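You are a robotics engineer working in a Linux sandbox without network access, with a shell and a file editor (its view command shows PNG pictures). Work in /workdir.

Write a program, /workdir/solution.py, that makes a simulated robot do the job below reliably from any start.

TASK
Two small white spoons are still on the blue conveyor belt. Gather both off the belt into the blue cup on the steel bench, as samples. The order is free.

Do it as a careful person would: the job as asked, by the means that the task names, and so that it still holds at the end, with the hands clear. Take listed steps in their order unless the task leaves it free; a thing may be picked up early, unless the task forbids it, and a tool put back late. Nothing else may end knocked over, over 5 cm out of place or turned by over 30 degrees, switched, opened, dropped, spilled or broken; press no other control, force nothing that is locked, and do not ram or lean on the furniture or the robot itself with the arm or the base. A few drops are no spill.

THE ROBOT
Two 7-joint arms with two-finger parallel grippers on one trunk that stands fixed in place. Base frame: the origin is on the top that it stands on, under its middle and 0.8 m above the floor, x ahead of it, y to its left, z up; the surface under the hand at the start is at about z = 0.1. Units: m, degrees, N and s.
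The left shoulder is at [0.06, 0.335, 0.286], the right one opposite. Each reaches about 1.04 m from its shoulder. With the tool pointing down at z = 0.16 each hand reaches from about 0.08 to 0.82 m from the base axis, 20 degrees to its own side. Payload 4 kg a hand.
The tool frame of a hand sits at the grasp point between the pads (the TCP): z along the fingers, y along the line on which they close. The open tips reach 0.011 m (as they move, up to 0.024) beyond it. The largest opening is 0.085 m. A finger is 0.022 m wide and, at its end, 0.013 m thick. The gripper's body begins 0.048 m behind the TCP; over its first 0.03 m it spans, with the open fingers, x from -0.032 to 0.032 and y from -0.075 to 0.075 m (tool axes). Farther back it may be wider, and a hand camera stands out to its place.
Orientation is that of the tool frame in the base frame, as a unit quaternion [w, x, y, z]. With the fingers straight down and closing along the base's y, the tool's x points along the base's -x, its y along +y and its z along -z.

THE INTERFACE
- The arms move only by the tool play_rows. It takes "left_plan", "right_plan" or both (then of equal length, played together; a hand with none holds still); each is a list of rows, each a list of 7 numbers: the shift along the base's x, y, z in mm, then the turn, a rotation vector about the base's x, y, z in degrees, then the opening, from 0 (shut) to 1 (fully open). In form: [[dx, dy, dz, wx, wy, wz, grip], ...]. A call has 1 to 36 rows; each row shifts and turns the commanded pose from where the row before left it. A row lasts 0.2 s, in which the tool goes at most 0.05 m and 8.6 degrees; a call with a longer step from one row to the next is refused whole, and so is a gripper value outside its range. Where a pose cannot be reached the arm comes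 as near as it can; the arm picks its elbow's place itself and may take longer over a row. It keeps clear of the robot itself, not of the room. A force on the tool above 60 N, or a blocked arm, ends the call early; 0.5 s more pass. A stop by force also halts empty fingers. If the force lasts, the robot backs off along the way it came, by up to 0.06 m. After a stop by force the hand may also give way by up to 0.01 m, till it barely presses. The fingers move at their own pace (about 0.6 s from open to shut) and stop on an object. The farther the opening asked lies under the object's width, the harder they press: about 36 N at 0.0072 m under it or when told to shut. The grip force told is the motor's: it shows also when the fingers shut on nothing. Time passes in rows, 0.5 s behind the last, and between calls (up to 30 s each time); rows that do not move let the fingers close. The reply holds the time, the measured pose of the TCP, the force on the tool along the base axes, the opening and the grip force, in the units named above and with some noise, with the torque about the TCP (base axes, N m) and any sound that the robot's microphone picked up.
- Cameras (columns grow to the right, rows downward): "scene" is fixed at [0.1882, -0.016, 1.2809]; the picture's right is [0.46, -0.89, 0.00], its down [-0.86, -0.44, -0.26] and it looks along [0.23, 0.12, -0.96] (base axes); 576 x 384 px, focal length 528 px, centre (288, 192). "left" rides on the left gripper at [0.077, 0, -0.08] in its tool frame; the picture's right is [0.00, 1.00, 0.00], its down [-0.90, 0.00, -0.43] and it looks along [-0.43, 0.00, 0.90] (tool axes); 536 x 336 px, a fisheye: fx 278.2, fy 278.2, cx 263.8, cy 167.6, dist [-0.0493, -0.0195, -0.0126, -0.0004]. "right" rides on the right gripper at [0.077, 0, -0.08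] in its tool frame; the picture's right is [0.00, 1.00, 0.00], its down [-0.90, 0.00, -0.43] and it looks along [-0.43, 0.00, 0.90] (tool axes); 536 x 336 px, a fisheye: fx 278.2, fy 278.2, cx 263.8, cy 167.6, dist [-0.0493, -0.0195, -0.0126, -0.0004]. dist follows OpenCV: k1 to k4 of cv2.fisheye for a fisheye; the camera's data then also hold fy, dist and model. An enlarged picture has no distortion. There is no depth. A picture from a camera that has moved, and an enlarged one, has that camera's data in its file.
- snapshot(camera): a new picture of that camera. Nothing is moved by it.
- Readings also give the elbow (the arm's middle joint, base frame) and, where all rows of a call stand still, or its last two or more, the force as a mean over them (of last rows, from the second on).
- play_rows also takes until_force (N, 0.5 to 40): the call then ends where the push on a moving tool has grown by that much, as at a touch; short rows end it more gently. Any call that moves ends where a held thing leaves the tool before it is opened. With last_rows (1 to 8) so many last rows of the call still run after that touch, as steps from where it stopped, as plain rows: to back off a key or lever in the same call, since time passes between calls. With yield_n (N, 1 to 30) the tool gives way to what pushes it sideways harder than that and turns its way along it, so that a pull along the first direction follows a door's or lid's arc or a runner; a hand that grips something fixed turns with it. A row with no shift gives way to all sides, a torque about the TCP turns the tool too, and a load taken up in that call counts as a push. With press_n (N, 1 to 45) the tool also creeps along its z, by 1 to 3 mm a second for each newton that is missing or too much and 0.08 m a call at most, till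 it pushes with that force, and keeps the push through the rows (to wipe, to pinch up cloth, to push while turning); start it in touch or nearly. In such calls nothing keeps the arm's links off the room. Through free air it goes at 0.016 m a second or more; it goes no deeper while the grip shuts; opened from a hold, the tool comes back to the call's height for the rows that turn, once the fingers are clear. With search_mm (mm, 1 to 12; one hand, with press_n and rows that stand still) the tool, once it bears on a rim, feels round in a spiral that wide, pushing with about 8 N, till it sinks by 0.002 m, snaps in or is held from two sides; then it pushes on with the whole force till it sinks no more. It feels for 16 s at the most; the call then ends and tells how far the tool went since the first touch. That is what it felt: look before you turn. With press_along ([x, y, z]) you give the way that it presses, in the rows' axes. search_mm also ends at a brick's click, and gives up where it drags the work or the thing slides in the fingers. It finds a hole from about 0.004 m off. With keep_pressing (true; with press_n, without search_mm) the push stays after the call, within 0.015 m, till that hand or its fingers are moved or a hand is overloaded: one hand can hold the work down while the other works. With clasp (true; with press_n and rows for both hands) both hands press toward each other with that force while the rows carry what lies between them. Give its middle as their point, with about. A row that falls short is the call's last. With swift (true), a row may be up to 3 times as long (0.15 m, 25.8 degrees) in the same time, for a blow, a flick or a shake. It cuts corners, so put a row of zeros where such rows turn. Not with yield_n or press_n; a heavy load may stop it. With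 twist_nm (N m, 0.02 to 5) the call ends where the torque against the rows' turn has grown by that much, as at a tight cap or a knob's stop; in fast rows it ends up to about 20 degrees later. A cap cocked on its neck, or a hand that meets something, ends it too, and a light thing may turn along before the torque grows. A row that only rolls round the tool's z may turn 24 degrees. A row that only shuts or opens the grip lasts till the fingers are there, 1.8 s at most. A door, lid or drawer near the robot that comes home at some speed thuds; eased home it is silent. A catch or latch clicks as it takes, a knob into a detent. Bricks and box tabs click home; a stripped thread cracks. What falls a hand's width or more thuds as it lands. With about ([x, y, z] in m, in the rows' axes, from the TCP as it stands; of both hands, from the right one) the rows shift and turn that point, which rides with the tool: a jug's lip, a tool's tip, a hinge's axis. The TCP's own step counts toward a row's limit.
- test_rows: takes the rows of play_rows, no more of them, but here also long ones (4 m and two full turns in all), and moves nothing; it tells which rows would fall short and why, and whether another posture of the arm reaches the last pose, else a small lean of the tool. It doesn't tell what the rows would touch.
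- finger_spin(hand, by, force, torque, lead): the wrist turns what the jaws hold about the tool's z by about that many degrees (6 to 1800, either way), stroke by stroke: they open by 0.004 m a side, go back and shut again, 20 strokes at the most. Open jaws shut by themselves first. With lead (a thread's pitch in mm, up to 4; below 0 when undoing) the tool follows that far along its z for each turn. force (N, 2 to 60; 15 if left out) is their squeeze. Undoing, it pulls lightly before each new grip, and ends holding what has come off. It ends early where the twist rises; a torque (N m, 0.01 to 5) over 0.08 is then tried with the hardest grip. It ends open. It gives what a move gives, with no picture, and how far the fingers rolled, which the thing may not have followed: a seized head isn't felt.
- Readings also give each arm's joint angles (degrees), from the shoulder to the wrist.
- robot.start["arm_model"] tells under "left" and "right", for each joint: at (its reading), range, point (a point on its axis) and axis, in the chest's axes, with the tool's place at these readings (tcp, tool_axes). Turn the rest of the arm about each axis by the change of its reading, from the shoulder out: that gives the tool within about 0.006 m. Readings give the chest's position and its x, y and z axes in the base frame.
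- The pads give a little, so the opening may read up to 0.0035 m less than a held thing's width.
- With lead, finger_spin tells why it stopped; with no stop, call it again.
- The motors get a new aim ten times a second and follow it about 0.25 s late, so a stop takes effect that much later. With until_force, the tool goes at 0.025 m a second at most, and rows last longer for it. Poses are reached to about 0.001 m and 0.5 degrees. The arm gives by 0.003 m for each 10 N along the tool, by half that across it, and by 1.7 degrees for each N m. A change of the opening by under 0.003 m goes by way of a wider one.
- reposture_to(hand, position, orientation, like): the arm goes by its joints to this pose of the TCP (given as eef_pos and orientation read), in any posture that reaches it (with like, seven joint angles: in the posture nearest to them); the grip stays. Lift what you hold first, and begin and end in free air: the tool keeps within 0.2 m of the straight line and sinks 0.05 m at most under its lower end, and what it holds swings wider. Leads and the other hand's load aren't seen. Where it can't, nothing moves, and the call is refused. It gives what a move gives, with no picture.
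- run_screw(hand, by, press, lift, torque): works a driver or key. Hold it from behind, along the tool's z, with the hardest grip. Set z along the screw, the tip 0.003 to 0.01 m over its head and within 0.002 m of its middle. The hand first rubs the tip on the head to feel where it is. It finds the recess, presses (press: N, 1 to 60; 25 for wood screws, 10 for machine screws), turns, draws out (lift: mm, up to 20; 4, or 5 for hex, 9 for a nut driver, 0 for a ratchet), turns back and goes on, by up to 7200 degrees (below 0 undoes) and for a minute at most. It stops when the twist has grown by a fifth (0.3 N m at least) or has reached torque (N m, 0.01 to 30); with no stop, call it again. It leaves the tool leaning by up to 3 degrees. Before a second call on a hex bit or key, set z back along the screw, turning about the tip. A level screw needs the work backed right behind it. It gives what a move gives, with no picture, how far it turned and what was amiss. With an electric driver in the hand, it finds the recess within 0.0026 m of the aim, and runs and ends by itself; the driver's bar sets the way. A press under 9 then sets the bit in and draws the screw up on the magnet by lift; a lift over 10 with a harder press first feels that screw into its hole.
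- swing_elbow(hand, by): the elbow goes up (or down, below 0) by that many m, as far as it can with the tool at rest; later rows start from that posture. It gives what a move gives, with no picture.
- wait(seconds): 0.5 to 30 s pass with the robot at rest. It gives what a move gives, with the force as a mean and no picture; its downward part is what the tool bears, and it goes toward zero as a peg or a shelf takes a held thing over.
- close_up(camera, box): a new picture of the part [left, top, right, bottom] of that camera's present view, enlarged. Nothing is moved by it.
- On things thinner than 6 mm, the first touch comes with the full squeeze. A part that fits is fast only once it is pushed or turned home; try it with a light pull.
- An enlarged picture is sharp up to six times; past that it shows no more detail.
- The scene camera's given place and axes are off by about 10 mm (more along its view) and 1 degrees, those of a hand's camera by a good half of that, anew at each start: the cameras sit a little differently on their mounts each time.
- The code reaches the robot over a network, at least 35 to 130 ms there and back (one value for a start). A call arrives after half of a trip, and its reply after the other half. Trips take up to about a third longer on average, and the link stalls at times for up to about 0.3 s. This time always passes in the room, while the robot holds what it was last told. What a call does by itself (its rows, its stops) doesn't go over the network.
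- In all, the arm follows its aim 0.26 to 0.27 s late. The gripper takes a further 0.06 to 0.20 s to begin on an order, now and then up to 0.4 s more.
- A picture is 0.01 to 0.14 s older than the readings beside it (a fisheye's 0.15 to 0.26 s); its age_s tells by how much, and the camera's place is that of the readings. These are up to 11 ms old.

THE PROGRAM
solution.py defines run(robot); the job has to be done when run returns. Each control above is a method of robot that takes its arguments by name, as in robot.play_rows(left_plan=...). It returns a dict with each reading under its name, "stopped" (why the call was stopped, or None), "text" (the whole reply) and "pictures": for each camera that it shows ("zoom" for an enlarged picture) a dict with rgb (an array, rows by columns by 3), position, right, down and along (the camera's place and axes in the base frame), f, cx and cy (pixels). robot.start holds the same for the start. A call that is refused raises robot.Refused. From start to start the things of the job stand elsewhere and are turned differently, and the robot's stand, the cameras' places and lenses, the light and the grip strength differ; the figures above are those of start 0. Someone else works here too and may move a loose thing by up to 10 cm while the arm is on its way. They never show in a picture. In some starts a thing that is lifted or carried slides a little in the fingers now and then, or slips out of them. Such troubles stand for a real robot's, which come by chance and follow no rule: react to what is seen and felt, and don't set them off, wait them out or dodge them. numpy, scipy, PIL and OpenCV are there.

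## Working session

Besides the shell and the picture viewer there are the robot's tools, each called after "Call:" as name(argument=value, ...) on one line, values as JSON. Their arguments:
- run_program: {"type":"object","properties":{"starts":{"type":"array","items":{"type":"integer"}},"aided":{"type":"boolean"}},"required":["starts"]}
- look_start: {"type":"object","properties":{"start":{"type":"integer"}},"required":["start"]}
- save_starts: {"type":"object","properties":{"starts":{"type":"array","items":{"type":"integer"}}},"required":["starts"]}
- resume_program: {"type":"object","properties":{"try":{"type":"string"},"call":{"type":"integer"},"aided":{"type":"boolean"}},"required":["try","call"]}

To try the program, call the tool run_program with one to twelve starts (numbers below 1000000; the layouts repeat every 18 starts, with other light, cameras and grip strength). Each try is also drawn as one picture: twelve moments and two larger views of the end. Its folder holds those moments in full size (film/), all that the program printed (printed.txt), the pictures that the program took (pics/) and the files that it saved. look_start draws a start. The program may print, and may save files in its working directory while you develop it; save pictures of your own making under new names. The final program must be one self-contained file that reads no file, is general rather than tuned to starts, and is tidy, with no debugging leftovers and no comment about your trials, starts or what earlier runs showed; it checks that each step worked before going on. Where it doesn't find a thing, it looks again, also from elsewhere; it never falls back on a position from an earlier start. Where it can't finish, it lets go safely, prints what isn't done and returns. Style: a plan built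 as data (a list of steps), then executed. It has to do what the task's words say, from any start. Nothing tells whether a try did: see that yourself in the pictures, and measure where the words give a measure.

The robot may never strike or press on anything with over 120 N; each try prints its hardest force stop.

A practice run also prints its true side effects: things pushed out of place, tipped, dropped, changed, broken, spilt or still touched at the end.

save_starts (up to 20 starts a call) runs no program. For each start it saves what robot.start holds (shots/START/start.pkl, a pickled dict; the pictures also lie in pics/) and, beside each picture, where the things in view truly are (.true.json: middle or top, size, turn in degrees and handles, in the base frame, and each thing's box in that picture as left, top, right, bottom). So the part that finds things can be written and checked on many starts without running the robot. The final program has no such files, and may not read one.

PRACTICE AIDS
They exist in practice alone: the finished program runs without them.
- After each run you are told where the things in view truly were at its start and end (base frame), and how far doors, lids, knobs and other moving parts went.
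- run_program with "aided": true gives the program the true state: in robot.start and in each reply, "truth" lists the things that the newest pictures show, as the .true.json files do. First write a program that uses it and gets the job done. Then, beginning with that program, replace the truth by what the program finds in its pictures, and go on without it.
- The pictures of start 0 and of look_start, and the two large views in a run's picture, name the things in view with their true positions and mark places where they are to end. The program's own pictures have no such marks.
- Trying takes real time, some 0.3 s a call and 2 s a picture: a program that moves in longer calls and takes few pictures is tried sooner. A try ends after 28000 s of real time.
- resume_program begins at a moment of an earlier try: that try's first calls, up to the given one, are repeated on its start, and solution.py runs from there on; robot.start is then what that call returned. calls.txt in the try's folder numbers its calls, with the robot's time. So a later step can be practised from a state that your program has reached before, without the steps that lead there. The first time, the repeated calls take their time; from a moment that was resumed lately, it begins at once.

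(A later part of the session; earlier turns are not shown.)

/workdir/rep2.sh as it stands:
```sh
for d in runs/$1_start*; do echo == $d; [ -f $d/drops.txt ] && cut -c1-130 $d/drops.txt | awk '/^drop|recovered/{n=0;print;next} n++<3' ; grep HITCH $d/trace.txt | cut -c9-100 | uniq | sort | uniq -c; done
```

Call:
run_program(starts=[16,13,11], aided=true)

```text
start 16: the program ran to its end; ended at 820 s after 569 calls; force stops 0; side effects: none; picture: runs/018_start16/film.png
truly, at the start (base frame, m): plastic spoon middle [0.538, 0.012, 0.103], turned 22.0 degrees; sample cup middle [0.188, 0.242, 0.028], turned -67.0 degrees; plastic spoon middle [0.548, -0.098, 0.103], turned -29.0 degrees; encoder arm middle [0.331, 0.132, 0.129], turned to -0.0 degrees (shut 0.0, open 100.0); measuring wheel middle [0.315, 0.094, 0.132], turned to -0.0 degrees (shut 0.0, open 360.0); pressure knob middle [0.5, 0.534, 0.232], turned to 180.0 degrees (shut 0.0, open 180.0); tub lid middle [0.3, 0.405, 0.056], turned -90.0 degrees; catch tray middle [0.254, -0.071, 0.025], turned -90.0 degrees; air shut-off valve middle [0.5, 0.6, 0.231], turned to 90.0 degrees (shut 0.0, open 90.0); batch tub middle [0.3, 0.405, 0.029], turned -90.0 degrees; scorched spoon middle [0.329, -0.345, 0.007], turned -93.0 degrees
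truly, at the end (base frame, m): plastic spoon middle [0.189, 0.238, 0.007], turned -92.0 degrees; sample cup middle [0.188, 0.242, 0.028], turned -67.0 degrees; plastic spoon middle [0.351, 0.093, 0.103], turned 115.0 degrees; measuring wheel middle [0.315, 0.094, 0.132], turned to -0.0 degrees (shut 0.0, open 360.0); encoder arm middle [0.331, 0.132, 0.129], turned to -0.0 degrees (shut 0.0, open 100.0); air shut-off valve middle [0.5, 0.6, 0.231], turned to 90.0 degrees (shut 0.0, open 90.0); pressure knob middle [0.5, 0.534, 0.232], turned to 180.0 degrees (shut 0.0, open 180.0); spray bottle trigger middle [0.517, 0.784, 0.225], turned to -0.0 degrees (shut 0.0, open 20.0); tub lid middle [0.3, 0.405, 0.056], turned -90.0 degrees; batch tub middle [0.3, 0.405, 0.029], turned -90.0 degrees; catch tray middle [0.254, -0.071, 0.025], turned -90.0 degrees; tare key middle [0.162, 0.507, 0.036], slid to -0.0 (shut 0.0, open 0.002); bench scale middle [0.23, 0.55, 0.021], turned -90.0 degrees; pre-inked stamp middle [0.29, 0.75, 0.038], turned -90.0 degrees; spray bottle middle [0.53, 0.75, 0.135], turned -70.0 degrees; marker pen middle [0.34, 0.67, 0.009], turned -10.0 degrees
truly, parts that move: encoder arm turns from 0 (shut) to 100 (open) degrees: -0 at the start, -0 to -0 on the way, -0 at the end; measuring wheel turns from 0 (shut) to 360 (open) degrees: -0 at the start, -0 to -0 on the way, -0 at the end; pressure knob turns from 0 (shut) to 180 (open) degrees: 180 at the start, 180 to 180 on the way, 180 at the end; air shut-off valve turns from 0 (shut) to 90 (open) degrees: 90 at the start, 90 to 90 on the way, 90 at the end; spray bottle trigger turns from 0 (shut) to 20 (open) degrees: -0 at the start, -0 to -0 on the way, -0 at the end; tare key slides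 from 0 (shut) to 2 (open) mm: -0 at the start, -0 to -0 on the way, -0 at the end; main switch turns from 0 (shut) to 90 (open) degrees: 90 at the start, 90 to 90 on the way, 90 at the end; speed dial turns from 0 (shut) to 120 (open) degrees: 0 at the start, 0 to 0 on the way, 0 at the end

start 13: the program ran to its end; ended at 1095 s after 632 calls; force stops 0; side effects: none; picture: runs/018_start13/film.png
truly, at the start (base frame, m): plastic spoon middle [0.588, -0.388, 0.103], turned 22.0 degrees; sample cup middle [0.199, 0.011, 0.028], turned -21.0 degrees; plastic spoon middle [0.496, -0.368, 0.103], turned 39.0 degrees; pressure knob middle [0.55, 0.134, 0.232], turned to 180.0 degrees (shut 0.0, open 180.0); scorched spoon middle [0.379, -0.745, 0.007], turned -93.0 degrees; catch tray middle [0.304, -0.471, 0.025], turned -90.0 degrees; air shut-off valve middle [0.55, 0.2, 0.231], turned to 90.0 degrees (shut 0.0, open 90.0); inspection dish middle [0.345, -0.775, 0.008], turned -90.0 degrees; encoder arm middle [0.381, -0.268, 0.129], turned to -0.0 degrees (shut 0.0, open 100.0); measuring wheel middle [0.365, -0.306, 0.132], turned to -0.0 degrees (shut 0.0, open 360.0); scorched spoon middle [0.314, -0.806, 0.007], turned 86.0 degrees; tub lid middle [0.35, 0.005, 0.056], turned -90.0 degrees; main switch middle [0.371, -0.905, 0.082], turned to 90.0 degrees (shut 0.0, open 90.0); scrap cup middle [0.225, -0.785, 0.028], turned -90.0 degrees; speed dial middle [0.295, -0.905, 0.083], turned to 0.0 degrees (shut 0.0, open 120.0); sensor cable middle [0.692, -0.803, 0.14]
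truly, at the end (base frame, m): plastic spoon middle [0.199, 0.01, 0.012], turned -178.0 degrees; sample cup middle [0.199, 0.011, 0.028], turned -21.0 degrees; plastic spoon middle [0.189, 0.007, 0.008], turned -101.0 degrees; measuring wheel middle [0.365, -0.306, 0.132], turned to -0.0 degrees (shut 0.0, open 360.0); encoder arm middle [0.381, -0.268, 0.129], turned to -0.0 degrees (shut 0.0, open 100.0); sensor cable middle [0.692, -0.803, 0.14]; catch tray middle [0.304, -0.471, 0.025], turned -90.0 degrees; spray bottle trigger middle [0.567, 0.384, 0.225], turned to -0.0 degrees (shut 0.0, open 20.0)
truly, parts that move: pressure knob turns from 0 (shut) to 180 (open) degrees: 180 at the start, 180 to 180 on the way, 180 at the end; air shut-off valve turns from 0 (shut) to 90 (open) degrees: 90 at the start, 90 to 90 on the way, 90 at the end; encoder arm turns from 0 (shut) to 100 (open) degrees: -0 at the start, -0 to -0 on the way, -0 at the end; measuring wheel turns from 0 (shut) to 360 (open) degrees: -0 at the start, -0 to -0 on the way, -0 at the end; main switch turns from 0 (shut) to 90 (open) degrees: 90 at the start, 90 to 90 on the way, 90 at the end; speed dial turns from 0 (shut) to 120 (open) degrees: 0 at the start, 0 to 0 on the way, 0 at the end; start button slides from 0 (shut) to 4 (open) mm: -0 at the start, -0 to -0 on the way, -0 at the end; spray bottle trigger turns from 0 (shut) to 20 (open) degrees: -0 at the start, -0 to -0 on the way, -0 at the end

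start 11: the program ran to its end; ended at 597 s after 345 calls; force stops 0; side effects: none; picture: runs/018_start11/film.png
truly, at the start (base frame, m): plastic spoon middle [0.538, -0.038, 0.103], turned 22.0 degrees; sample cup middle [0.258, 0.207, 0.028], turned 45.0 degrees; plastic spoon middle [0.454, -0.147, 0.103], turned 113.0 degrees; encoder arm middle [0.331, 0.082, 0.129], turned to -0.0 degrees (shut 0.0, open 100.0); measuring wheel middle [0.315, 0.044, 0.132], turned to -0.0 degrees (shut 0.0, open 360.0); catch tray middle [0.254, -0.121, 0.025], turned -90.0 degrees; pressure knob middle [0.5, 0.484, 0.232], turned to 180.0 degrees (shut 0.0, open 180.0); tub lid middle [0.3, 0.355, 0.056], turned -90.0 degrees; scorched spoon middle [0.329, -0.395, 0.007], turned -93.0 degrees; sensor cable middle [0.642, -0.453, 0.14]; batch tub middle [0.3, 0.355, 0.029], turned -90.0 degrees; air shut-off valve middle [0.5, 0.55, 0.231], turned to 90.0 degrees (shut 0.0, open 90.0); inspection dish middle [0.295, -0.425, 0.008], turned -90.0 degrees; air hose middle [0.771, 0.325, 0.151]; valve cable middle [0.733, 0.33, 0.088]; scorched spoon middle [0.264, -0.456, 0.007], turned 86.0 degrees
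truly, at the end (base frame, m): plastic spoon middle [0.149, 0.234, 0.014], turned -30.0 degrees; sample cup middle [0.15, 0.233, 0.028], turned 46.0 degrees; plastic spoon middle [0.156, 0.229, 0.007], turned -31.0 degrees; scorched spoon middle [0.329, -0.395, 0.007], turned -93.0 degrees; air shut-off valve middle [0.5, 0.55, 0.231], turned to 90.0 degrees (shut 0.0, open 90.0); main switch middle [0.321, -0.555, 0.082], turned to 90.0 degrees (shut 0.0, open 90.0); inspection dish middle [0.295, -0.425, 0.008], turned -90.0 degrees; speed dial middle [0.245, -0.555, 0.083], turned to 0.0 degrees (shut 0.0, open 120.0); scorched spoon middle [0.264, -0.456, 0.007], turned 86.0 degrees; pressure knob middle [0.5, 0.484, 0.232], turned to 180.0 degrees (shut 0.0, open 180.0); spray bottle trigger middle [0.517, 0.734, 0.225], turned to -0.0 degrees (shut 0.0, open 20.0); scrap cup middle [0.175, -0.435, 0.028], turned -90.0 degrees; sensor cable middle [0.642, -0.453, 0.14]; direction switch middle [0.245, -0.625, 0.083], turned to 0.0 degrees (shut 0.0, open 60.0); catch tray middle [0.254, -0.121, 0.025], turned -90.0 degrees; stop button middle [0.172, -0.625, 0.074], slid to -0.0 (shut 0.0, open 0.004)
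truly, parts that move: encoder arm turns from 0 (shut) to 100 (open) degrees: -0 at the start, -0 to -0 on the way, -0 at the end; measuring wheel turns from 0 (shut) to 360 (open) degrees: -0 at the start, -0 to -0 on the way, -0 at the end; pressure knob turns from 0 (shut) to 180 (open) degrees: 180 at the start, 180 to 180 on the way, 180 at the end; air shut-off valve turns from 0 (shut) to 90 (open) degrees: 90 at the start, 90 to 90 on the way, 90 at the end; spray bottle trigger turns from 0 (shut) to 20 (open) degrees: -0 at the start, -0 to -0 on the way, -0 at the end; front pusher slides from 0 (shut) to 60 (open) mm: 0 at the start, 0 to 0 on the way, 0 at the end; tare key slides from 0 (shut) to 2 (open) mm: -0 at the start, -0 to -0 on the way, -0 at the end; main switch turns from 0 (shut) to 90 (open) degrees: 90 at the start, 90 to 90 on the way, 90 at the end
```

```bash
cd /workdir && sh rep2.sh 018
```

```text
== runs/018_start11
drop 1 row 9 at [0.062 0.07 ] z 0.210 w 0.026 t 45.1
       count_cup [([0.252, -0.093, 0.103], 22.0, 180), ([-0.019, 0.217, 0.003], -3.0, 0)]
   recovered at [ 0.243 -0.097] t 70.3
drop 2 row 6 at [0.098 0.005] z 0.210 w 0.0379 t 70.3
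       count_cup [([0.075, 0.098, 0.003], -95.0, 180), ([-0.019, 0.217, 0.003], -3.0, 0)]
       confirm [([0.047, 0.092, 0.003], -89.0, 180), ([-0.019, 0.217, 0.003], -3.0, 0)]
       confirm [([0.033, 0.087, 0.003], -89.0, 180), ([-0.019, 0.217, 0.003], -3.0, 0)]
   recovered at [-0.058  0.154] t 312.2
drop 3 row 4 at [ 0.135 -0.06 ] z 0.186 w 0.0379 t 336.6
       find_spoon [([0.135, -0.102, 0.103], 78.0, 180), ([-0.019, 0.217, 0.003], -3.0, 0)]
   recovered at [-0.02   0.216] t 382.7
drop 4 row 18 at [0.043 0.102] z 0.210 w 0.0261 t 413.7
       count_cup [([0.135, -0.102, 0.103], 78.0, 180), ([-0.059, 0.128, 0.003], 167.0, 0)]
   recovered at [-0.064  0.128] t 446.3
drop 5 row 9 at [0.062 0.07 ] z 0.211 w 0.0064 t 456.3
       count_cup [([0.135, -0.102, 0.103], 78.0, 180), ([-0.03, 0.17, 0.003], 12.0, 180)]
       confirm [([0.135, -0.102, 0.103], 78.0, 180), ([-0.012, 0.155, 0.003], 39.0, 180)]
   recovered at [-0.019  0.149] t 510.2
      1 put back
      1 the fingertips did not land where the spoon lies
      1 the hand did not get there (stopped in row 20 (right hand): the force on the tool changed by
      4 the spoon slipped out of the fingers
== runs/018_start13
drop 1 row 14 at [0.043 0.103] z 0.210 w 0.0258 t 54.6
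       count_cup [([0.248, -0.095, 0.103], 22.0, 180), ([0.02, 0.143, 0.003], 55.0, 0)]
   recovered at [ 0.238 -0.097] t 81.2
drop 2 row 6 at [0.098 0.005] z 0.210 w 0.038 t 81.2
       find_spoon [([0.187, 0.069, 0.003], -35.0, 0), ([0.02, 0.143, 0.003], 55.0, 0)]
   recovered at [0.022 0.147] t 111.6
drop 3 row 14 at [ 0.117 -0.027] z 0.210 w 0.0258 t 145.4
       find_spoon [([0.187, 0.069, 0.003], -35.0, 0), ([0.08, -0.015, 0.103], -57.0, 0)]
       confirm [([0.148, 0.061, 0.003], -52.0, 0), ([0.08, -0.015, 0.103], -57.0, 0)]
       confirm [([0.113, 0.081, 0.003], -51.0, 0), ([0.08, -0.015, 0.103], -57.0, 0)]
   recovered at [0.026 0.134] t 306.3
drop 4 row 15 at [0.043 0.102] z 0.210 w 0.0258 t 338.9
       count_cup [([0.054, 0.077, 0.003], 80.0, 180), ([0.08, -0.015, 0.103], -57.0, 0)]
       confirm [([0.018, 0.097, 0.003], 81.0, 180), ([0.08, -0.015, 0.103], -57.0, 0)]
       confirm [([-0.033, 0.124, 0.003], 80.0, 180), ([0.08, -0.015, 0.103], -57.0, 0)]
   recovered at [-0.036  0.116] t 432.9
drop 5 row 11 at [0.025 0.135] z 0.186 w 0.038 t 464.0
       count_cup [([0.055, 0.208, 0.003], -111.0, 180), ([0.08, -0.015, 0.103], -57.0, 0)]
       confirm [([0.055, 0.208, 0.003], -111.0, 180), ([0.079, -0.015, 0.103], -53.0, 0)]
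       confirm [([0.055, 0.208, 0.003], -111.0, 180), ([0.089, -0.038, 0.103], -50.0, 0)]
   recovered at [ 0.073 -0.074] t 577.7
      1 no spoon was found outside the cup
      3 put back
      1 the spoon did not slide along with the fingers
      4 the spoon slipped out of the fingers
== runs/018_start16
drop 1 row 12 at [0.098 0.005] z 0.210 w 0.0258 t 52.3
       count_cup [([0.25, -0.093, 0.103], 22.0, 180), ([0.065, -0.01, 0.103], 114.0, 180)]
   recovered at [ 0.24  -0.096] t 78.0
drop 2 row 5 at [ 0.117 -0.027] z 0.210 w 0.0381 t 78.0
       count_cup [([0.122, -0.068, 0.103], 3.0, 0), ([0.065, -0.01, 0.103], 114.0, 180)]
   recovered at [ 0.119 -0.067] t 109.6
drop 3 row 7 at [0.062 0.07 ] z 0.208 w 0.0525 t 109.6
       count_cup [([0.156, 0.084, 0.003], 51.0, 0), ([0.065, -0.01, 0.103], 114.0, 180)]
       confirm [([0.053, 0.101, 0.003], 97.0, 0), ([0.065, -0.01, 0.103], 114.0, 180)]
       confirm [([0.074, 0.114, 0.003], 92.0, 0), ([0.065, -0.01, 0.103], 114.0, 180)]
   recovered at [0.073 0.117] t 203.3
drop 4 row 10 at [0.08  0.038] z 0.210 w 0.026 t 233.4
       count_cup [([-0.014, 0.168, 0.003], 55.0, 0), ([0.065, -0.01, 0.103], 114.0, 180)]
   recovered at [-0.012  0.172] t 276.3
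drop 5 row 7 at [ 0.117 -0.027] z 0.210 w 0.0261 t 307.2
       count_cup [([0.106, 0.063, 0.003], -155.0, 180), ([0.063, -0.012, 0.103], 115.0, 180)]
       confirm [([0.073, 0.079, 0.003], -155.0, 180), ([0.063, -0.012, 0.103], 115.0, 180)]
       confirm [([0.04, 0.094, 0.003], -139.0, 180), ([0.063, -0.012, 0.103], 115.0, 180)]
   recovered at [-0.184  0.054] t 452.7
      1 no spoon that the hand can get at was found
      1 no spoon was found outside the cup
      2 put back
      1 the hand did not get there (out of reach)
      3 the spoon slipped out of the fingers
```

```bash
cd /workdir && cat build.sh && wc -l part_*.py clean.py solution.py && ls
```

```text
cat part_vision.py part_arm.py part_station.py part_job.py > clean.py
cat clean.py "$@" > solution.py
python -m py_compile solution.py
   142 part_arm.py
   547 part_job.py
    96 part_station.py
   262 part_vision.py
  1047 clean.py
  1124 solution.py
  3218 total
__pycache__
aided1.py
build.sh
clean.py
det1.pkl
ed.py
exp3.py
exp4.py
exp5.py
exp_body.py
exp_body2.py
exp_geo.py
exp_head.py
feat.pkl
harness.py
m.png
m2.png
m_left0.png
m_left1.png
m_right0.png
m_right1.png
m_scene0.png
m_scene1.png
m_scene2.png
mont.py
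mounts.pkl
part_arm.py
part_job.py
part_station.py
part_vision.py
pics
rep.py
rep2.sh
runs
shots
solution.py
start0
t1.py
t10.py
t11.py
t12.py
t13.py
t14.py
t15.py
t16.py
t17.py
t18.py
t2.py
t3.py
t4.py
t5.py
t6.py
t7.py
t8.py
t9.py
tab.py
tags.py
tr.sh
tr2.sh
tri.py
v2.py
vis.py
xlib.py
```

```bash
cd /workdir && cat part_vision.py
```

```text
"""Gather the two white spoons from the conveyor belt into the blue cup.

The right hand does the work. Lengths are in metres and angles in degrees, in the base frame.
"""
from collections import namedtuple
from itertools import product

import cv2
import numpy as np
from scipy.optimize import least_squares
from scipy.spatial.transform import Rotation

SPOON_COUNT = 2
BELT_Z = 0.1
BENCH_Z = 0.0
CUP_HEIGHT, CUP_RADIUS, CUP_FOOT_RADIUS = 0.055, 0.0415, 0.032
OUTLINE_HEIGHT = {True: 0.007, False: 0.002}  # of a spoon over what it lies on, by "face up"

Spoon = namedtuple("Spoon", "xy yaw surface face_up score scale")  # yaw: from the stub to the bowl
Belt = namedtuple("Belt", "near left right")


# ---------------------------------------------------------------- geometry

def unit(angle):
    return np.array([np.cos(np.radians(angle)), np.sin(np.radians(angle))])


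def bearing(vector):
    return np.degrees(np.arctan2(vector[1], vector[0]))


def turned(points, angle):
    c, s = unit(angle)
    return np.asarray(points) @ np.array([[c, s], [-s, c]])


def wrap(angle):
    return (angle + 180) % 360 - 180


def distance(a, b):
    return np.linalg.norm(np.subtract(a, b), axis=-1)


def grid(low, high, step):
    return np.stack(np.meshgrid(*(np.arange(a, b, step) for a, b in zip(low, high)), indexing="ij"), -1)


def at_height(xy, z):
    xy = np.asarray(xy, float)
    return np.concatenate([xy, np.full((*xy.shape[:-1], 1), z)], -1)


def spoon_outline():
    """Points and outward normals round a spoon whose bowl points along +x."""
    a = np.radians(np.linspace(-146, 146, 60))
    bowl = np.column_stack([5 + 21 * np.cos(a), 13 * np.sin(a)])
    side = np.linspace([-14.5, 7], [-25, 4.7], 8)
    end = np.linspace([-26, 3], [-26, -3], 5)
    points = np.vstack([bowl, side, end, side[::-1] * [1, -1]]) / 1000
    along = np.roll(points, -1, 0) - np.roll(points, 1, 0)
    return points, turned(along, -90) / np.linalg.norm(along, axis=1)[:, None]


OUTLINE, NORMALS = spoon_outline()
STUB, BOWL = grid((-0.0235, -0.003), (-0.016, 0.003), 0.0005), grid((-0.008, -0.007), (0.018, 0.007), 0.0005)


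# ---------------------------------------------------------------- seeing

class View:
    """A picture, with its camera's pose corrected by the mount's shift and rotation vector."""

    def __init__(self, picture, mount=np.zeros(6)):
        self.picture, self.mount = picture, mount
        self.rgb = np.asarray(picture["rgb"], np.float32)
        self.axes = np.column_stack([picture[name] for name in ("right", "down", "along")])

    @property
    def origin(self):
        return self.picture["position"] + self.axes @ self.mount[:3]

    def project(self, points):
        lens = self.picture
        local = (points - self.origin) @ self.axes @ Rotation.from_rotvec(self.mount[3:]).as_matrix()
        off_axis = np.hypot(local[..., 0], local[..., 1]) + 1e-12
        angle = np.arctan2(off_axis, local[..., 2])
        if lens.get("model") == "fisheye":
            radius = angle * np.polyval([*lens["dist"][::-1], 1], angle ** 2)
        else:
            radius = np.tan(angle)
        stretch = np.where(angle < 1.05, radius, 99) / off_axis
        return local[..., :2] * stretch[..., None] * [lens["f"], lens.get("fy", lens["f"])] + [lens["cx"], lens["cy"]]

    def sample(self, xy, z):
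        """The colours at a 2-D array of places on the level z, and which of them are in the picture."""
        pixels = self.project(at_height(xy, z)).astype(np.float32) - 0.5
        seen = ((pixels >= 0) & (pixels <= np.array(self.rgb.shape[1::-1]) - 1)).all(-1)
        return cv2.remap(self.rgb, pixels, None, cv2.INTER_LINEAR, borderMode=cv2.BORDER_REPLICATE), seen


def blueness(rgb):
    return (rgb[..., 2] - rgb[..., 0]) / (rgb[..., 2] + rgb[..., 0] + 30)


def peaks(scores, places, least, spacing, most=6):
    """Indices of the best scores that lie apart from each other."""
    scores = scores.copy()
    for _ in range(most):
        index = np.unravel_index(scores.argmax(), scores.shape)
        if scores[index] < least:
            return
        yield index
        scores[distance(places, places[index]) < spacing] = -1


def edge_offsets(slopes, offsets):
    """Where the edge lies on each profile across an outline, and how far to trust it."""
    slopes = slopes * np.exp(-(offsets / offsets[-1]) ** 2 / 2)
    weights = slopes ** 4 + 1e-20
    strength = slopes.max(1)
    return weights @ offsets / weights.sum(1), np.minimum(1, strength / (np.median(strength) + 1e-6))


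def fit_spoon(view, xy, yaw, surface, score):
    """Fit the outline closely. Face up, the ribbed stub is darker than the bowl."""
    scale, face_up = 1.0, True
    for reach in (0.004, 0.003, 0.002):
        z = surface + OUTLINE_HEIGHT[face_up]
        points, normals = turned(OUTLINE, yaw), turned(NORMALS, yaw)
        offsets = np.linspace(-reach, reach, 33)
        rgb, seen = view.sample(xy + scale * points[:, None] + offsets[:, None] * normals[:, None], z)
        miss, trust = edge_offsets(np.abs(np.gradient(cv2.blur(rgb[..., 0], (3, 1)), axis=1)), offsets)
        effect = np.column_stack([normals, (turned(points, 90) * normals).sum(1), (points * normals).sum(1)])
        change = least_squares(lambda q: trust * seen.all(1) * (effect @ q - miss) / 0.0005,
                               np.zeros(4), loss="soft_l1").x
        xy, yaw, scale = xy + change[:2], yaw + np.degrees(change[2]), np.clip(scale + change[3], 0.8, 1.2)
        stub, bowl = (view.sample(xy + scale * turned(part, yaw), z)[0][..., 0] for part in (STUB, BOWL))
        if reach > 0.002:
            face_up = bool(np.percentile(stub, 25) < 0.87 * np.median(bowl))
    return Spoon(xy, yaw, surface, face_up, score, scale)


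def find_spoons(view, places, allowed, surface, least):
    """Spoons on a level surface, by how well the edges follow their outline; the best first.

    Edges count by their strength against those near by, as white on steel has little contrast.
    """
    step, half, yaws = distance(places[0, 0], places[0, 1]), 29, np.arange(0, 360, 10)
    rgb, seen = view.sample(places, surface + 0.004)
    grey = cv2.GaussianBlur(rgb[..., :2].mean(-1), (0, 0), 0.8)
    slope = (cv2.Sobel(grey, -1, 0, 1) + 1j * cv2.Sobel(grey, -1, 1, 0)) / 8
    usual = 0.3 + 0.5 * cv2.GaussianBlur(np.abs(slope), (0, 0), 6)
    edges = slope ** 2 / (np.abs(slope) ** 2 + usual ** 2) * seen
    scores = []
    for yaw in yaws:
        wanted = (turned(NORMALS, yaw) @ [1, 1j]) ** 2
        wanted -= wanted.mean()
        kernel = np.zeros((2 * half + 1, 2 * half + 1), complex)
        cells = np.round(turned(OUTLINE, yaw) / step).astype(int) + half
        np.add.at(kernel, tuple(cells.T), wanted / np.sum(np.abs(wanted) ** 2))
        scores.append(sum(cv2.filter2D(part(edges).astype(np.float32), -1, part(kernel), borderType=cv2.BORDER_CONSTANT)
                          for part in (np.real, np.imag)))
    best, turn = np.max(scores, 0) * allowed, np.argmax(scores, 0)
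    return [fit_spoon(view, places[i], yaws[turn[i]], surface, best[i]) for i in peaks(best, places, least, 0.022)]


def likeness(view, spoon):
    """The share of the outline that has a crisp edge, unlike a reflection; zero if the bowl is not evenly white."""
    z = spoon.surface + OUTLINE_HEIGHT[spoon.face_up]
    offsets = np.arange(-0.006, 0.0061, 0.0005)
    profiles = spoon.scale * OUTLINE[:, None] + offsets[:, None] * NORMALS[:, None]
    rim, bowl = (view.sample(spoon.xy + turned(points, spoon.yaw), z)[0] for points in (profiles, spoon.scale * BOWL))
    grey = cv2.blur(rim[..., :2].mean(-1), (1, 5))
    steps, middles = np.abs(grey[:, 3:] - grey[:, :-3]), (offsets[3:] + offsets[:-3]) / 2
    crisp = steps[:, np.abs(middles) < 0.0014].max(1) > 1.8 * steps[:, middles > 0.0035].mean(1) + 1
    return crisp.mean() * (np.percentile(bowl.min(-1), 5) > 0.76 * np.percentile(bowl.max(-1), 80))


def fit_cup(view, xy):
    """Fit the rim where the wall does not show beyond it. Gives its middle and the share of it that fits."""
    normals = unit(np.arange(0, 360, 4)).T
    shrink = 1 - CUP_HEIGHT / (view.origin[2] - BENCH_Z)
    for reach in (0.02, 0.01, 0.005):
        foot = (view.origin[:2] - xy) * (1 - shrink)
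        outer = normals[normals @ foot + CUP_FOOT_RADIUS * shrink < CUP_RADIUS]
        offsets = np.linspace(-reach, reach, 41)
        rgb, seen = view.sample(xy + (CUP_RADIUS + offsets[:, None]) * outer[:, None], BENCH_Z + CUP_HEIGHT)
        blue = cv2.blur(blueness(rgb), (3, 1))
        miss, trust = edge_offsets(np.maximum(0, -np.gradient(blue, axis=1)), offsets)
        trust = trust * seen.all(1) * (blue.max(1) - blue[:, -1] > 0.15)
        fit = least_squares(lambda q: np.append(trust * (outer @ q[:2] + q[2] - miss), 3 * q[2]) / 0.001,
                            np.zeros(3), loss="cauchy")
        xy = xy + fit.x[:2]
    return xy, np.mean((trust > 0) & (np.abs(outer @ fit.x[:2] + fit.x[2] - miss) < 0.002))


def find_cups(view, low, high, least=0.35):
    """Vivid blue discs of the cup's size, as (middle, share of the rim that fits); the best first."""
    step = 0.003
    places = grid(low, high, step)
    rgb, seen = view.sample(places, BENCH_Z + CUP_HEIGHT)
    blue = (np.clip((blueness(rgb) - 0.15) / 0.25, 0, 1) * seen).astype(np.float32)
    radius = distance(grid((-0.063, -0.063), (0.064, 0.064), step), 0)
    disc, ring = radius < CUP_RADIUS - 0.003, np.abs(radius - CUP_RADIUS - 0.014) < 0.007
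    scores = cv2.filter2D(blue, -1, disc / disc.sum() - ring / ring.sum(), borderType=cv2.BORDER_CONSTANT)
    return [fit_cup(view, places[i]) for i in peaks(scores, places, least, 0.06)]


def white_in_cup(view, xy):
    """How many spoons' worth of white shows in the cup, seen from above."""
    step = 0.001
    places = grid(xy - CUP_RADIUS, xy + CUP_RADIUS, step)
    rgb, seen = view.sample(places, BENCH_Z + 0.01)
    inside = seen & (distance(places, xy) < CUP_RADIUS - 0.002)
    return np.sum(inside & (blueness(rgb) < 0.15)) * step ** 2 / cv2.contourArea(OUTLINE.astype(np.float32))


def longest_run(flags):
    edges = np.flatnonzero(np.diff(np.concatenate([[0], flags, [0]]))).reshape(-1, 2)
    return max(edges, key=lambda run: run[1] - run[0], default=(0, 0))


def find_belt(views):
    """The wide blue band that runs away from the robot, or None."""
    step = 0.002
    places = grid((0.1, -1.0), (0.9, 0.8), step)
    blue, seen = np.zeros((2, *places.shape[:2]))
    for view in views:
        rgb, shown = view.sample(places, BELT_Z)
        shown &= rgb.max(-1) > 70
        blue += shown & (blueness(rgb) > 0.1)
        seen += shown
    ahead = places[:, 0, 0] > 0.5
    first, last = longest_run(blue[ahead].sum(0) > 0.4 * seen[ahead].sum(0) + 10)
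    if not 0.2 < (last - first) * step < 0.5:
        return None
    near = longest_run(blue[:, first:last].sum(1) > 0.35 * seen[:, first:last].sum(1))[0]
    return Belt(places[near, 0, 0], places[0, last - 1, 1] + step / 2, places[0, first, 1] - step / 2)


def calibrate(sightings):
    """The hand camera's mount error that best explains (spoon number, view, spoon) sightings on the belt."""
    ends = np.array([[-0.026, 0], [0.026, 0]])
    firsts = list({number: (number, spoon) for number, _, spoon in reversed(sightings)}.values())
    slots = {number: 6 + 3 * i for i, (number, _) in enumerate(firsts)}
    marks = []
    for number, view, spoon in sightings:
        z = spoon.surface + OUTLINE_HEIGHT[spoon.face_up]
        pixels = view.project(at_height(spoon.xy + spoon.scale * turned(ends, spoon.yaw), z))
        marks.append((slots[number], View(view.picture), z, pixels))

    def misses(q):
        out = [q[:6] / [0.004, 0.004, 0.008, 0.01, 0.01, 0.01]]
        for i, view, z, pixels in marks:
            view.mount = q[:6]
            out.append((view.project(at_height(q[i:i + 2] + turned(ends, np.degrees(q[i + 2])), z)) - pixels).ravel())
        return np.concatenate(out)

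    guess = np.concatenate([np.zeros(6), *([*spoon.xy, np.radians(spoon.yaw)] for _, spoon in firsts)])
    return least_squares(misses, guess, loss="soft_l1", x_scale=0.005).x[:6]
```

```bash
cd /workdir && cat part_arm.py part_station.py
```

```text
# ---------------------------------------------------------------- moving

SHOULDER = {"left": np.array([0.06, 0.335]), "right": np.array([0.06, -0.335])}
NEAR_REACH, FAR_REACH = 0.18, 0.72  # of an upright hand, from its shoulder
FULL_OPENING = 0.085
CAMERA_OFFSET, CAMERA_HEIGHT = 0.077, 0.08
WRIST_LIMIT = 165
POINTING_DOWN = Rotation.from_euler("y", 180, degrees=True)


def pose(xy, z, yaw, lean=(0, 0)):
    """A tool pose. The camera is opposite the yaw; the fingers lean from plumb along the vector lean."""
    return np.array([*xy, z, yaw, *lean], float)


def rotation(poses):
    yaw, lean = poses[..., 3:4], poses[..., 4:]
    return (Rotation.from_rotvec(at_height(turned(lean, -90), 0), degrees=True)
            * Rotation.from_rotvec(yaw * [0, 0, 1], degrees=True) * POINTING_DOWN)


def raised(p, height):
    return p + [0, 0, height, 0, 0, 0]


def at_least(p, z):
    return raised(p, max(0, z - p[2]))


def upright(p):
    return pose(p[:2], p[2], p[3])


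def stretched(p, side="right"):
    """The pose p, with the hand leaning as far as it must to reach there: outward if far, inward if near."""
    out = p[:2] - SHOULDER[side]
    radius, way = np.linalg.norm(out), unit(bearing(out))
    outward = np.clip(p[4:] @ way, (radius - FAR_REACH + 0.82 * p[2] ** 2) / 0.0055, (radius - NEAR_REACH) / 0.0055)
    return pose(p[:2], p[2], p[3], p[4:] + way * (outward - p[4:] @ way))


def subdivide(waypoints, step, turn):
    """Poses along the straight legs between waypoints, at most step and turn apart."""
    poses = [waypoints[0]]
    for goal in waypoints[1:]:
        change = goal - poses[-1]
        count = max(1, np.linalg.norm(change[:3]) / step, np.linalg.norm(change[3:]) / turn)
        poses += list(np.linspace(poses[-1], goal, int(np.ceil(count)) + 1)[1:])
    return np.array(poses)


def tip_reach(width):
    """How far the fingertips stand beyond the tool's grasp point at this opening."""
    return np.interp(width, [0, 0.04, 0.061, 0.068, 0.085], [0.024, 0.0225, 0.0192, 0.017, 0.011])


def set_down(xy, z, yaw, lean, width):
    """The pose at which the low part of the fingertips is round this place."""
    p = stretched(pose(xy, z + tip_reach(width), yaw, lean))
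    tips = rotation(p).apply(list(product((-0.011, 0.011), (-width / 2 - 0.013, width / 2 + 0.013), [tip_reach(width)])))
    low = tips[:, 2].min()
    return pose(xy - np.average(tips[:, :2], 0, np.exp((low - tips[:, 2]) / 0.008)), z - low, yaw, p[4:])


def hand_points(width, loaded):
    """Points that fill the hand's bulk, in the tool frame."""
    tip = tip_reach(width)
    boxes = [(-0.011, 0.011, width / 2 + 0.013, tip, -0.017),  # fingers
             (-0.013, 0.013, width / 2 + 0.031, -0.017, -0.037),  # knuckles
             (-0.018, 0.018, 0.075, -0.037, -0.1),  # links
             (-0.053, 0.097, 0.018, -0.082, -0.125),  # camera and connector
             (-0.038, 0.038, 0.038, -0.1, -0.13),  # body
             (-0.038, 0.08, 0.05, -0.13, -0.18)]  # wrist
    if loaded:
        boxes.append((-0.028, 0.028, 0.028, tip + 0.01, tip))
    return np.array([point for x0, x1, y, z0, z1 in boxes for point in product(
        *(np.linspace(a, b, int(np.ceil(abs(b - a) / 0.028)) + 1) for a, b in ((x0, x1), (-y, y), (z0, z1))))])


class Arm:
    """One hand: its latest readings, and waypoints turned into rows."""

    def __init__(self, robot, side):
        self.robot, self.side, self.reply = robot, side, robot.start
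        self.opening = FULL_OPENING
        self.pose = self.measured(0)

    def reading(self, name):
        return self.reply[f"{self.side}_{name}"]

    @property
    def width(self):
        return self.reading("width")

    def measured(self, near_yaw):
        w, x, y, z = self.reading("orientation")
        actual = Rotation.from_quat([x, y, z, w])
        fingers = actual.apply([0, 0, 1])
        lean = unit(bearing(fingers)) * np.degrees(np.arccos(np.clip(-fingers[2], -1, 1)))
        roll = (rotation(pose((0, 0), 0, near_yaw, lean)).inv() * actual).as_rotvec(degrees=True)[2]
        return np.array([*self.reading("eef_pos"), near_yaw - roll, *lean])

    def azimuth(self, p):
        return bearing(p[:2] - SHOULDER[self.side])

    def wrist_angle(self, p):
        """About what the last joint would read at pose p."""
        return self.reading("joint angles")[6] + p[3] - self.pose[3] - self.azimuth(p) + self.azimuth(self.pose)

    def unwound(self, p):
        """The pose p with the whole turns of yaw that keep the wrist in its range."""
        wrist = self.wrist_angle(p)
        return p + [0, 0, 0, wrap(wrist) - wrist, 0, 0]

    def rows(self, waypoints, step, turn):
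        poses = subdivide([self.pose, *waypoints], step, turn)
        turns = (rotation(poses[1:]) * rotation(poses[:-1]).inv()).as_rotvec(degrees=True)
        grips = np.full(len(turns), self.opening / FULL_OPENING)
        return np.column_stack([1000 * np.diff(poses[:, :3], axis=0), turns, grips]).tolist()

    def can_reach(self, waypoints):
        if abs(self.wrist_angle(waypoints[-1])) > WRIST_LIMIT:
            return False
        reply = self.robot.test_rows(**{f"{self.side}_plan": self.rows(waypoints, 0.15, 40)[:36]})
        return "every row is in reach" in reply["text"]

    def move(self, waypoints, opening=None, step=0.049, **options):
        """Go through the waypoints and come to rest. Tells whether the hand got to the last one."""
        if opening is not None:
            self.opening = min(opening, FULL_OPENING)
        goal = waypoints[-1]
        rows = self.rows([*waypoints, goal, goal], step, 8.2)
        near_yaw = (self.pose[3] + goal[3]) / 2
        for first in range(0, len(rows), 36):
            self.reply = self.robot.play_rows(**{f"{self.side}_plan": rows[first:first + 36]}, **options)
            if self.reply["stopped"]:
                break
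        self.pose = self.measured(near_yaw)
        return (not self.reply["stopped"] and distance(self.pose[:3], goal[:3]) < 0.01
                and distance(self.pose[3:], goal[3:]) < 6)


# ---------------------------------------------------------------- the station

BEAM_Z = 0.03
# The conveyor and what stands round it, from the belt's near left corner: x from, to, y from, to, top.
FITTINGS = {
    "belt and frame": (-0.02, 1.2, -0.36, 0.012, BELT_Z),
    "wheel and encoder": (-0.005, 0.06, -0.02, 0.046, 0.165),
    "encoder arm": (0.06, 0.202, -0.003, 0.041, 0.14),
    "left bracket": (0.1, 0.153, -0.03, 0.01, 0.127),
    "right bracket": (0.1, 0.153, -0.36, -0.317, 0.127),
    "end guard": (-0.088, -0.02, -0.38, 0.024, 0.125),
    "catch tray": (-0.135, 0, -0.365, 0.01, 0.05),
    "valve block": (0.073, 0.158, 0.155, 0.247, 0.057),
    "valve outlet": (0.098, 0.12, 0.135, 0.16, 0.04),
    "valve plug": (0.158, 0.195, 0.222, 0.24, 0.035),
    "hoses": (0.07, 0.16, 0.247, 0.3, 0.17),
    "side wall and cable tray": (0.06, 1.2, 0.285, 0.36, 0.21),
    "valve post": (0.06, 1.2, 0.36, 0.75, 0.27),
    "tub": (-0.04, 0.06, 0.25, 0.37, 0.062),
    "scale, sample tray and small things": (-0.6, 0.06, 0.37, 0.9, 0.05),
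    "cross beam": (0.247, 0.335, 0, 0.29, BEAM_Z),
    "gusset, low end": (0.305, 0.32, 0.135, 0.2, 0.08),
    "gusset, high end": (0.305, 0.32, 0.2, 0.29, 0.14),
    "pushers": (0.39, 1.2, 0.02, 0.14, 0.12),
    "pusher cables": (0.41, 1.2, 0.14, 0.29, 0.19),
    "dish, switch box and cables": (-0.16, 1.2, -0.8, -0.4, 0.19),
}
DOOR_EDGE, FOREARM_ROOM = (0.32, -0.475), 0.13  # a tall cabinet door stands open beside the belt
# The way off the belt and round its end, which never leads over the chute, and the usual yaw of the hand on it.
LANE = [(0.135, -0.06), (0.025, 0.135), (-0.14, 0.135), (-0.21, 0.05), (-0.21, -0.3)]
LANE_YAW = -90


class Station:
    """What the hand has to keep clear of, as rows of x from, to, y from, to, top and corner radius."""

    def __init__(self, belt):
        self.belt, self.corner = belt, np.array([belt.near, belt.left])
        self.blocks = np.array([(*block, 0) for block in FITTINGS.values()])
        self.blocks[:, :4] += np.repeat(self.corner, 2)
        self.lane = self.corner + LANE

    @staticmethod
    def gaps(xy, blocks):
        x, y = xy[..., :1], xy[..., 1:2]
        return np.hypot(x - np.clip(x, blocks[:, 0], blocks[:, 1]),
                        y - np.clip(y, blocks[:, 2], blocks[:, 3])) - blocks[:, 5]

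    def height(self, xy, margin=0.0, loose=()):
        """The top of the highest thing within the margin of each place."""
        blocks = np.array([*self.blocks, *loose])
        return np.where(self.gaps(np.asarray(xy), blocks) <= margin, blocks[:, 4], BENCH_Z).max(-1)

    def hides(self, spoon, camera):
        """Whether a fitting stands in the line of sight to a spoon."""
        line = np.linspace([*spoon.xy, spoon.surface + 0.004], camera, 80)
        return (self.height(line[:, :2], 0.003) > line[:, 2]).any()

    def floor(self, poses, hand, margin, loose=(), surface=-1.0):
        """The lowest z of each pose at which the hand stays a margin off all that rises over the surface."""
        poses = np.atleast_2d(poses)
        offsets = np.einsum("nij,mj->nmi", rotation(poses).as_matrix(), hand)
        tops = self.height(poses[:, None, :2] + offsets[..., :2], margin, loose)
        return np.where(tops > surface + 0.002, tops + margin - offsets[..., 2], -1).max(1)

    def open_places(self, around, level, loose):
        """Places on the belt or the bench, within easy reach, that have room for a grip at any yaw."""
        places = grid(around - 0.35, around + 0.35, 0.01).reshape(-1, 2)
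        blocks = np.array([block for block in (*self.blocks, *loose) if block[4] > level + 0.002])
        roomy = (self.gaps(places, blocks) > np.where(blocks[:, 4] - level < 0.035, 0.06, 0.09)).all(1)
        backed = (self.height(places[:, None] + 0.05 * unit(np.arange(0, 360, 90)).T) == level).all(1)
        return places[roomy & backed & handy(places)]

    def route(self, start, goal):
        """The corners of the way from start to goal along the lane."""
        lengths = np.concatenate([[0], np.cumsum(distance(self.lane[1:], self.lane[:-1]))])
        marks = np.arange(0, lengths[-1], 0.005)
        points = np.column_stack([np.interp(marks, lengths, values) for values in self.lane.T])
        enter, leave = distance(points, start).argmin(), distance(points, goal).argmin()
        if start[0] > self.belt.near and start[1] < self.belt.left:
            return [*self.lane[lengths < marks[leave] - 0.03], goal]
        if enter > leave:
            return [*self.lane[(lengths < marks[enter] - 0.03) & (lengths > marks[leave] + 0.03)][::-1], goal]
        return [*self.lane[(lengths > marks[enter] + 0.01) & (lengths < marks[leave] - 0.03)], goal]


def handy(places):
    """Whether an upright right hand gets to these places with ease, away from the robot's middle post."""
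    radius = distance(places, SHOULDER["right"])
    return (NEAR_REACH + 0.05 < radius) & (radius < FAR_REACH - 0.02) & (distance(places, 0) > 0.12)


def disc(xy, radius, top):
    return (xy[0], xy[0], xy[1], xy[1], top, radius)
```

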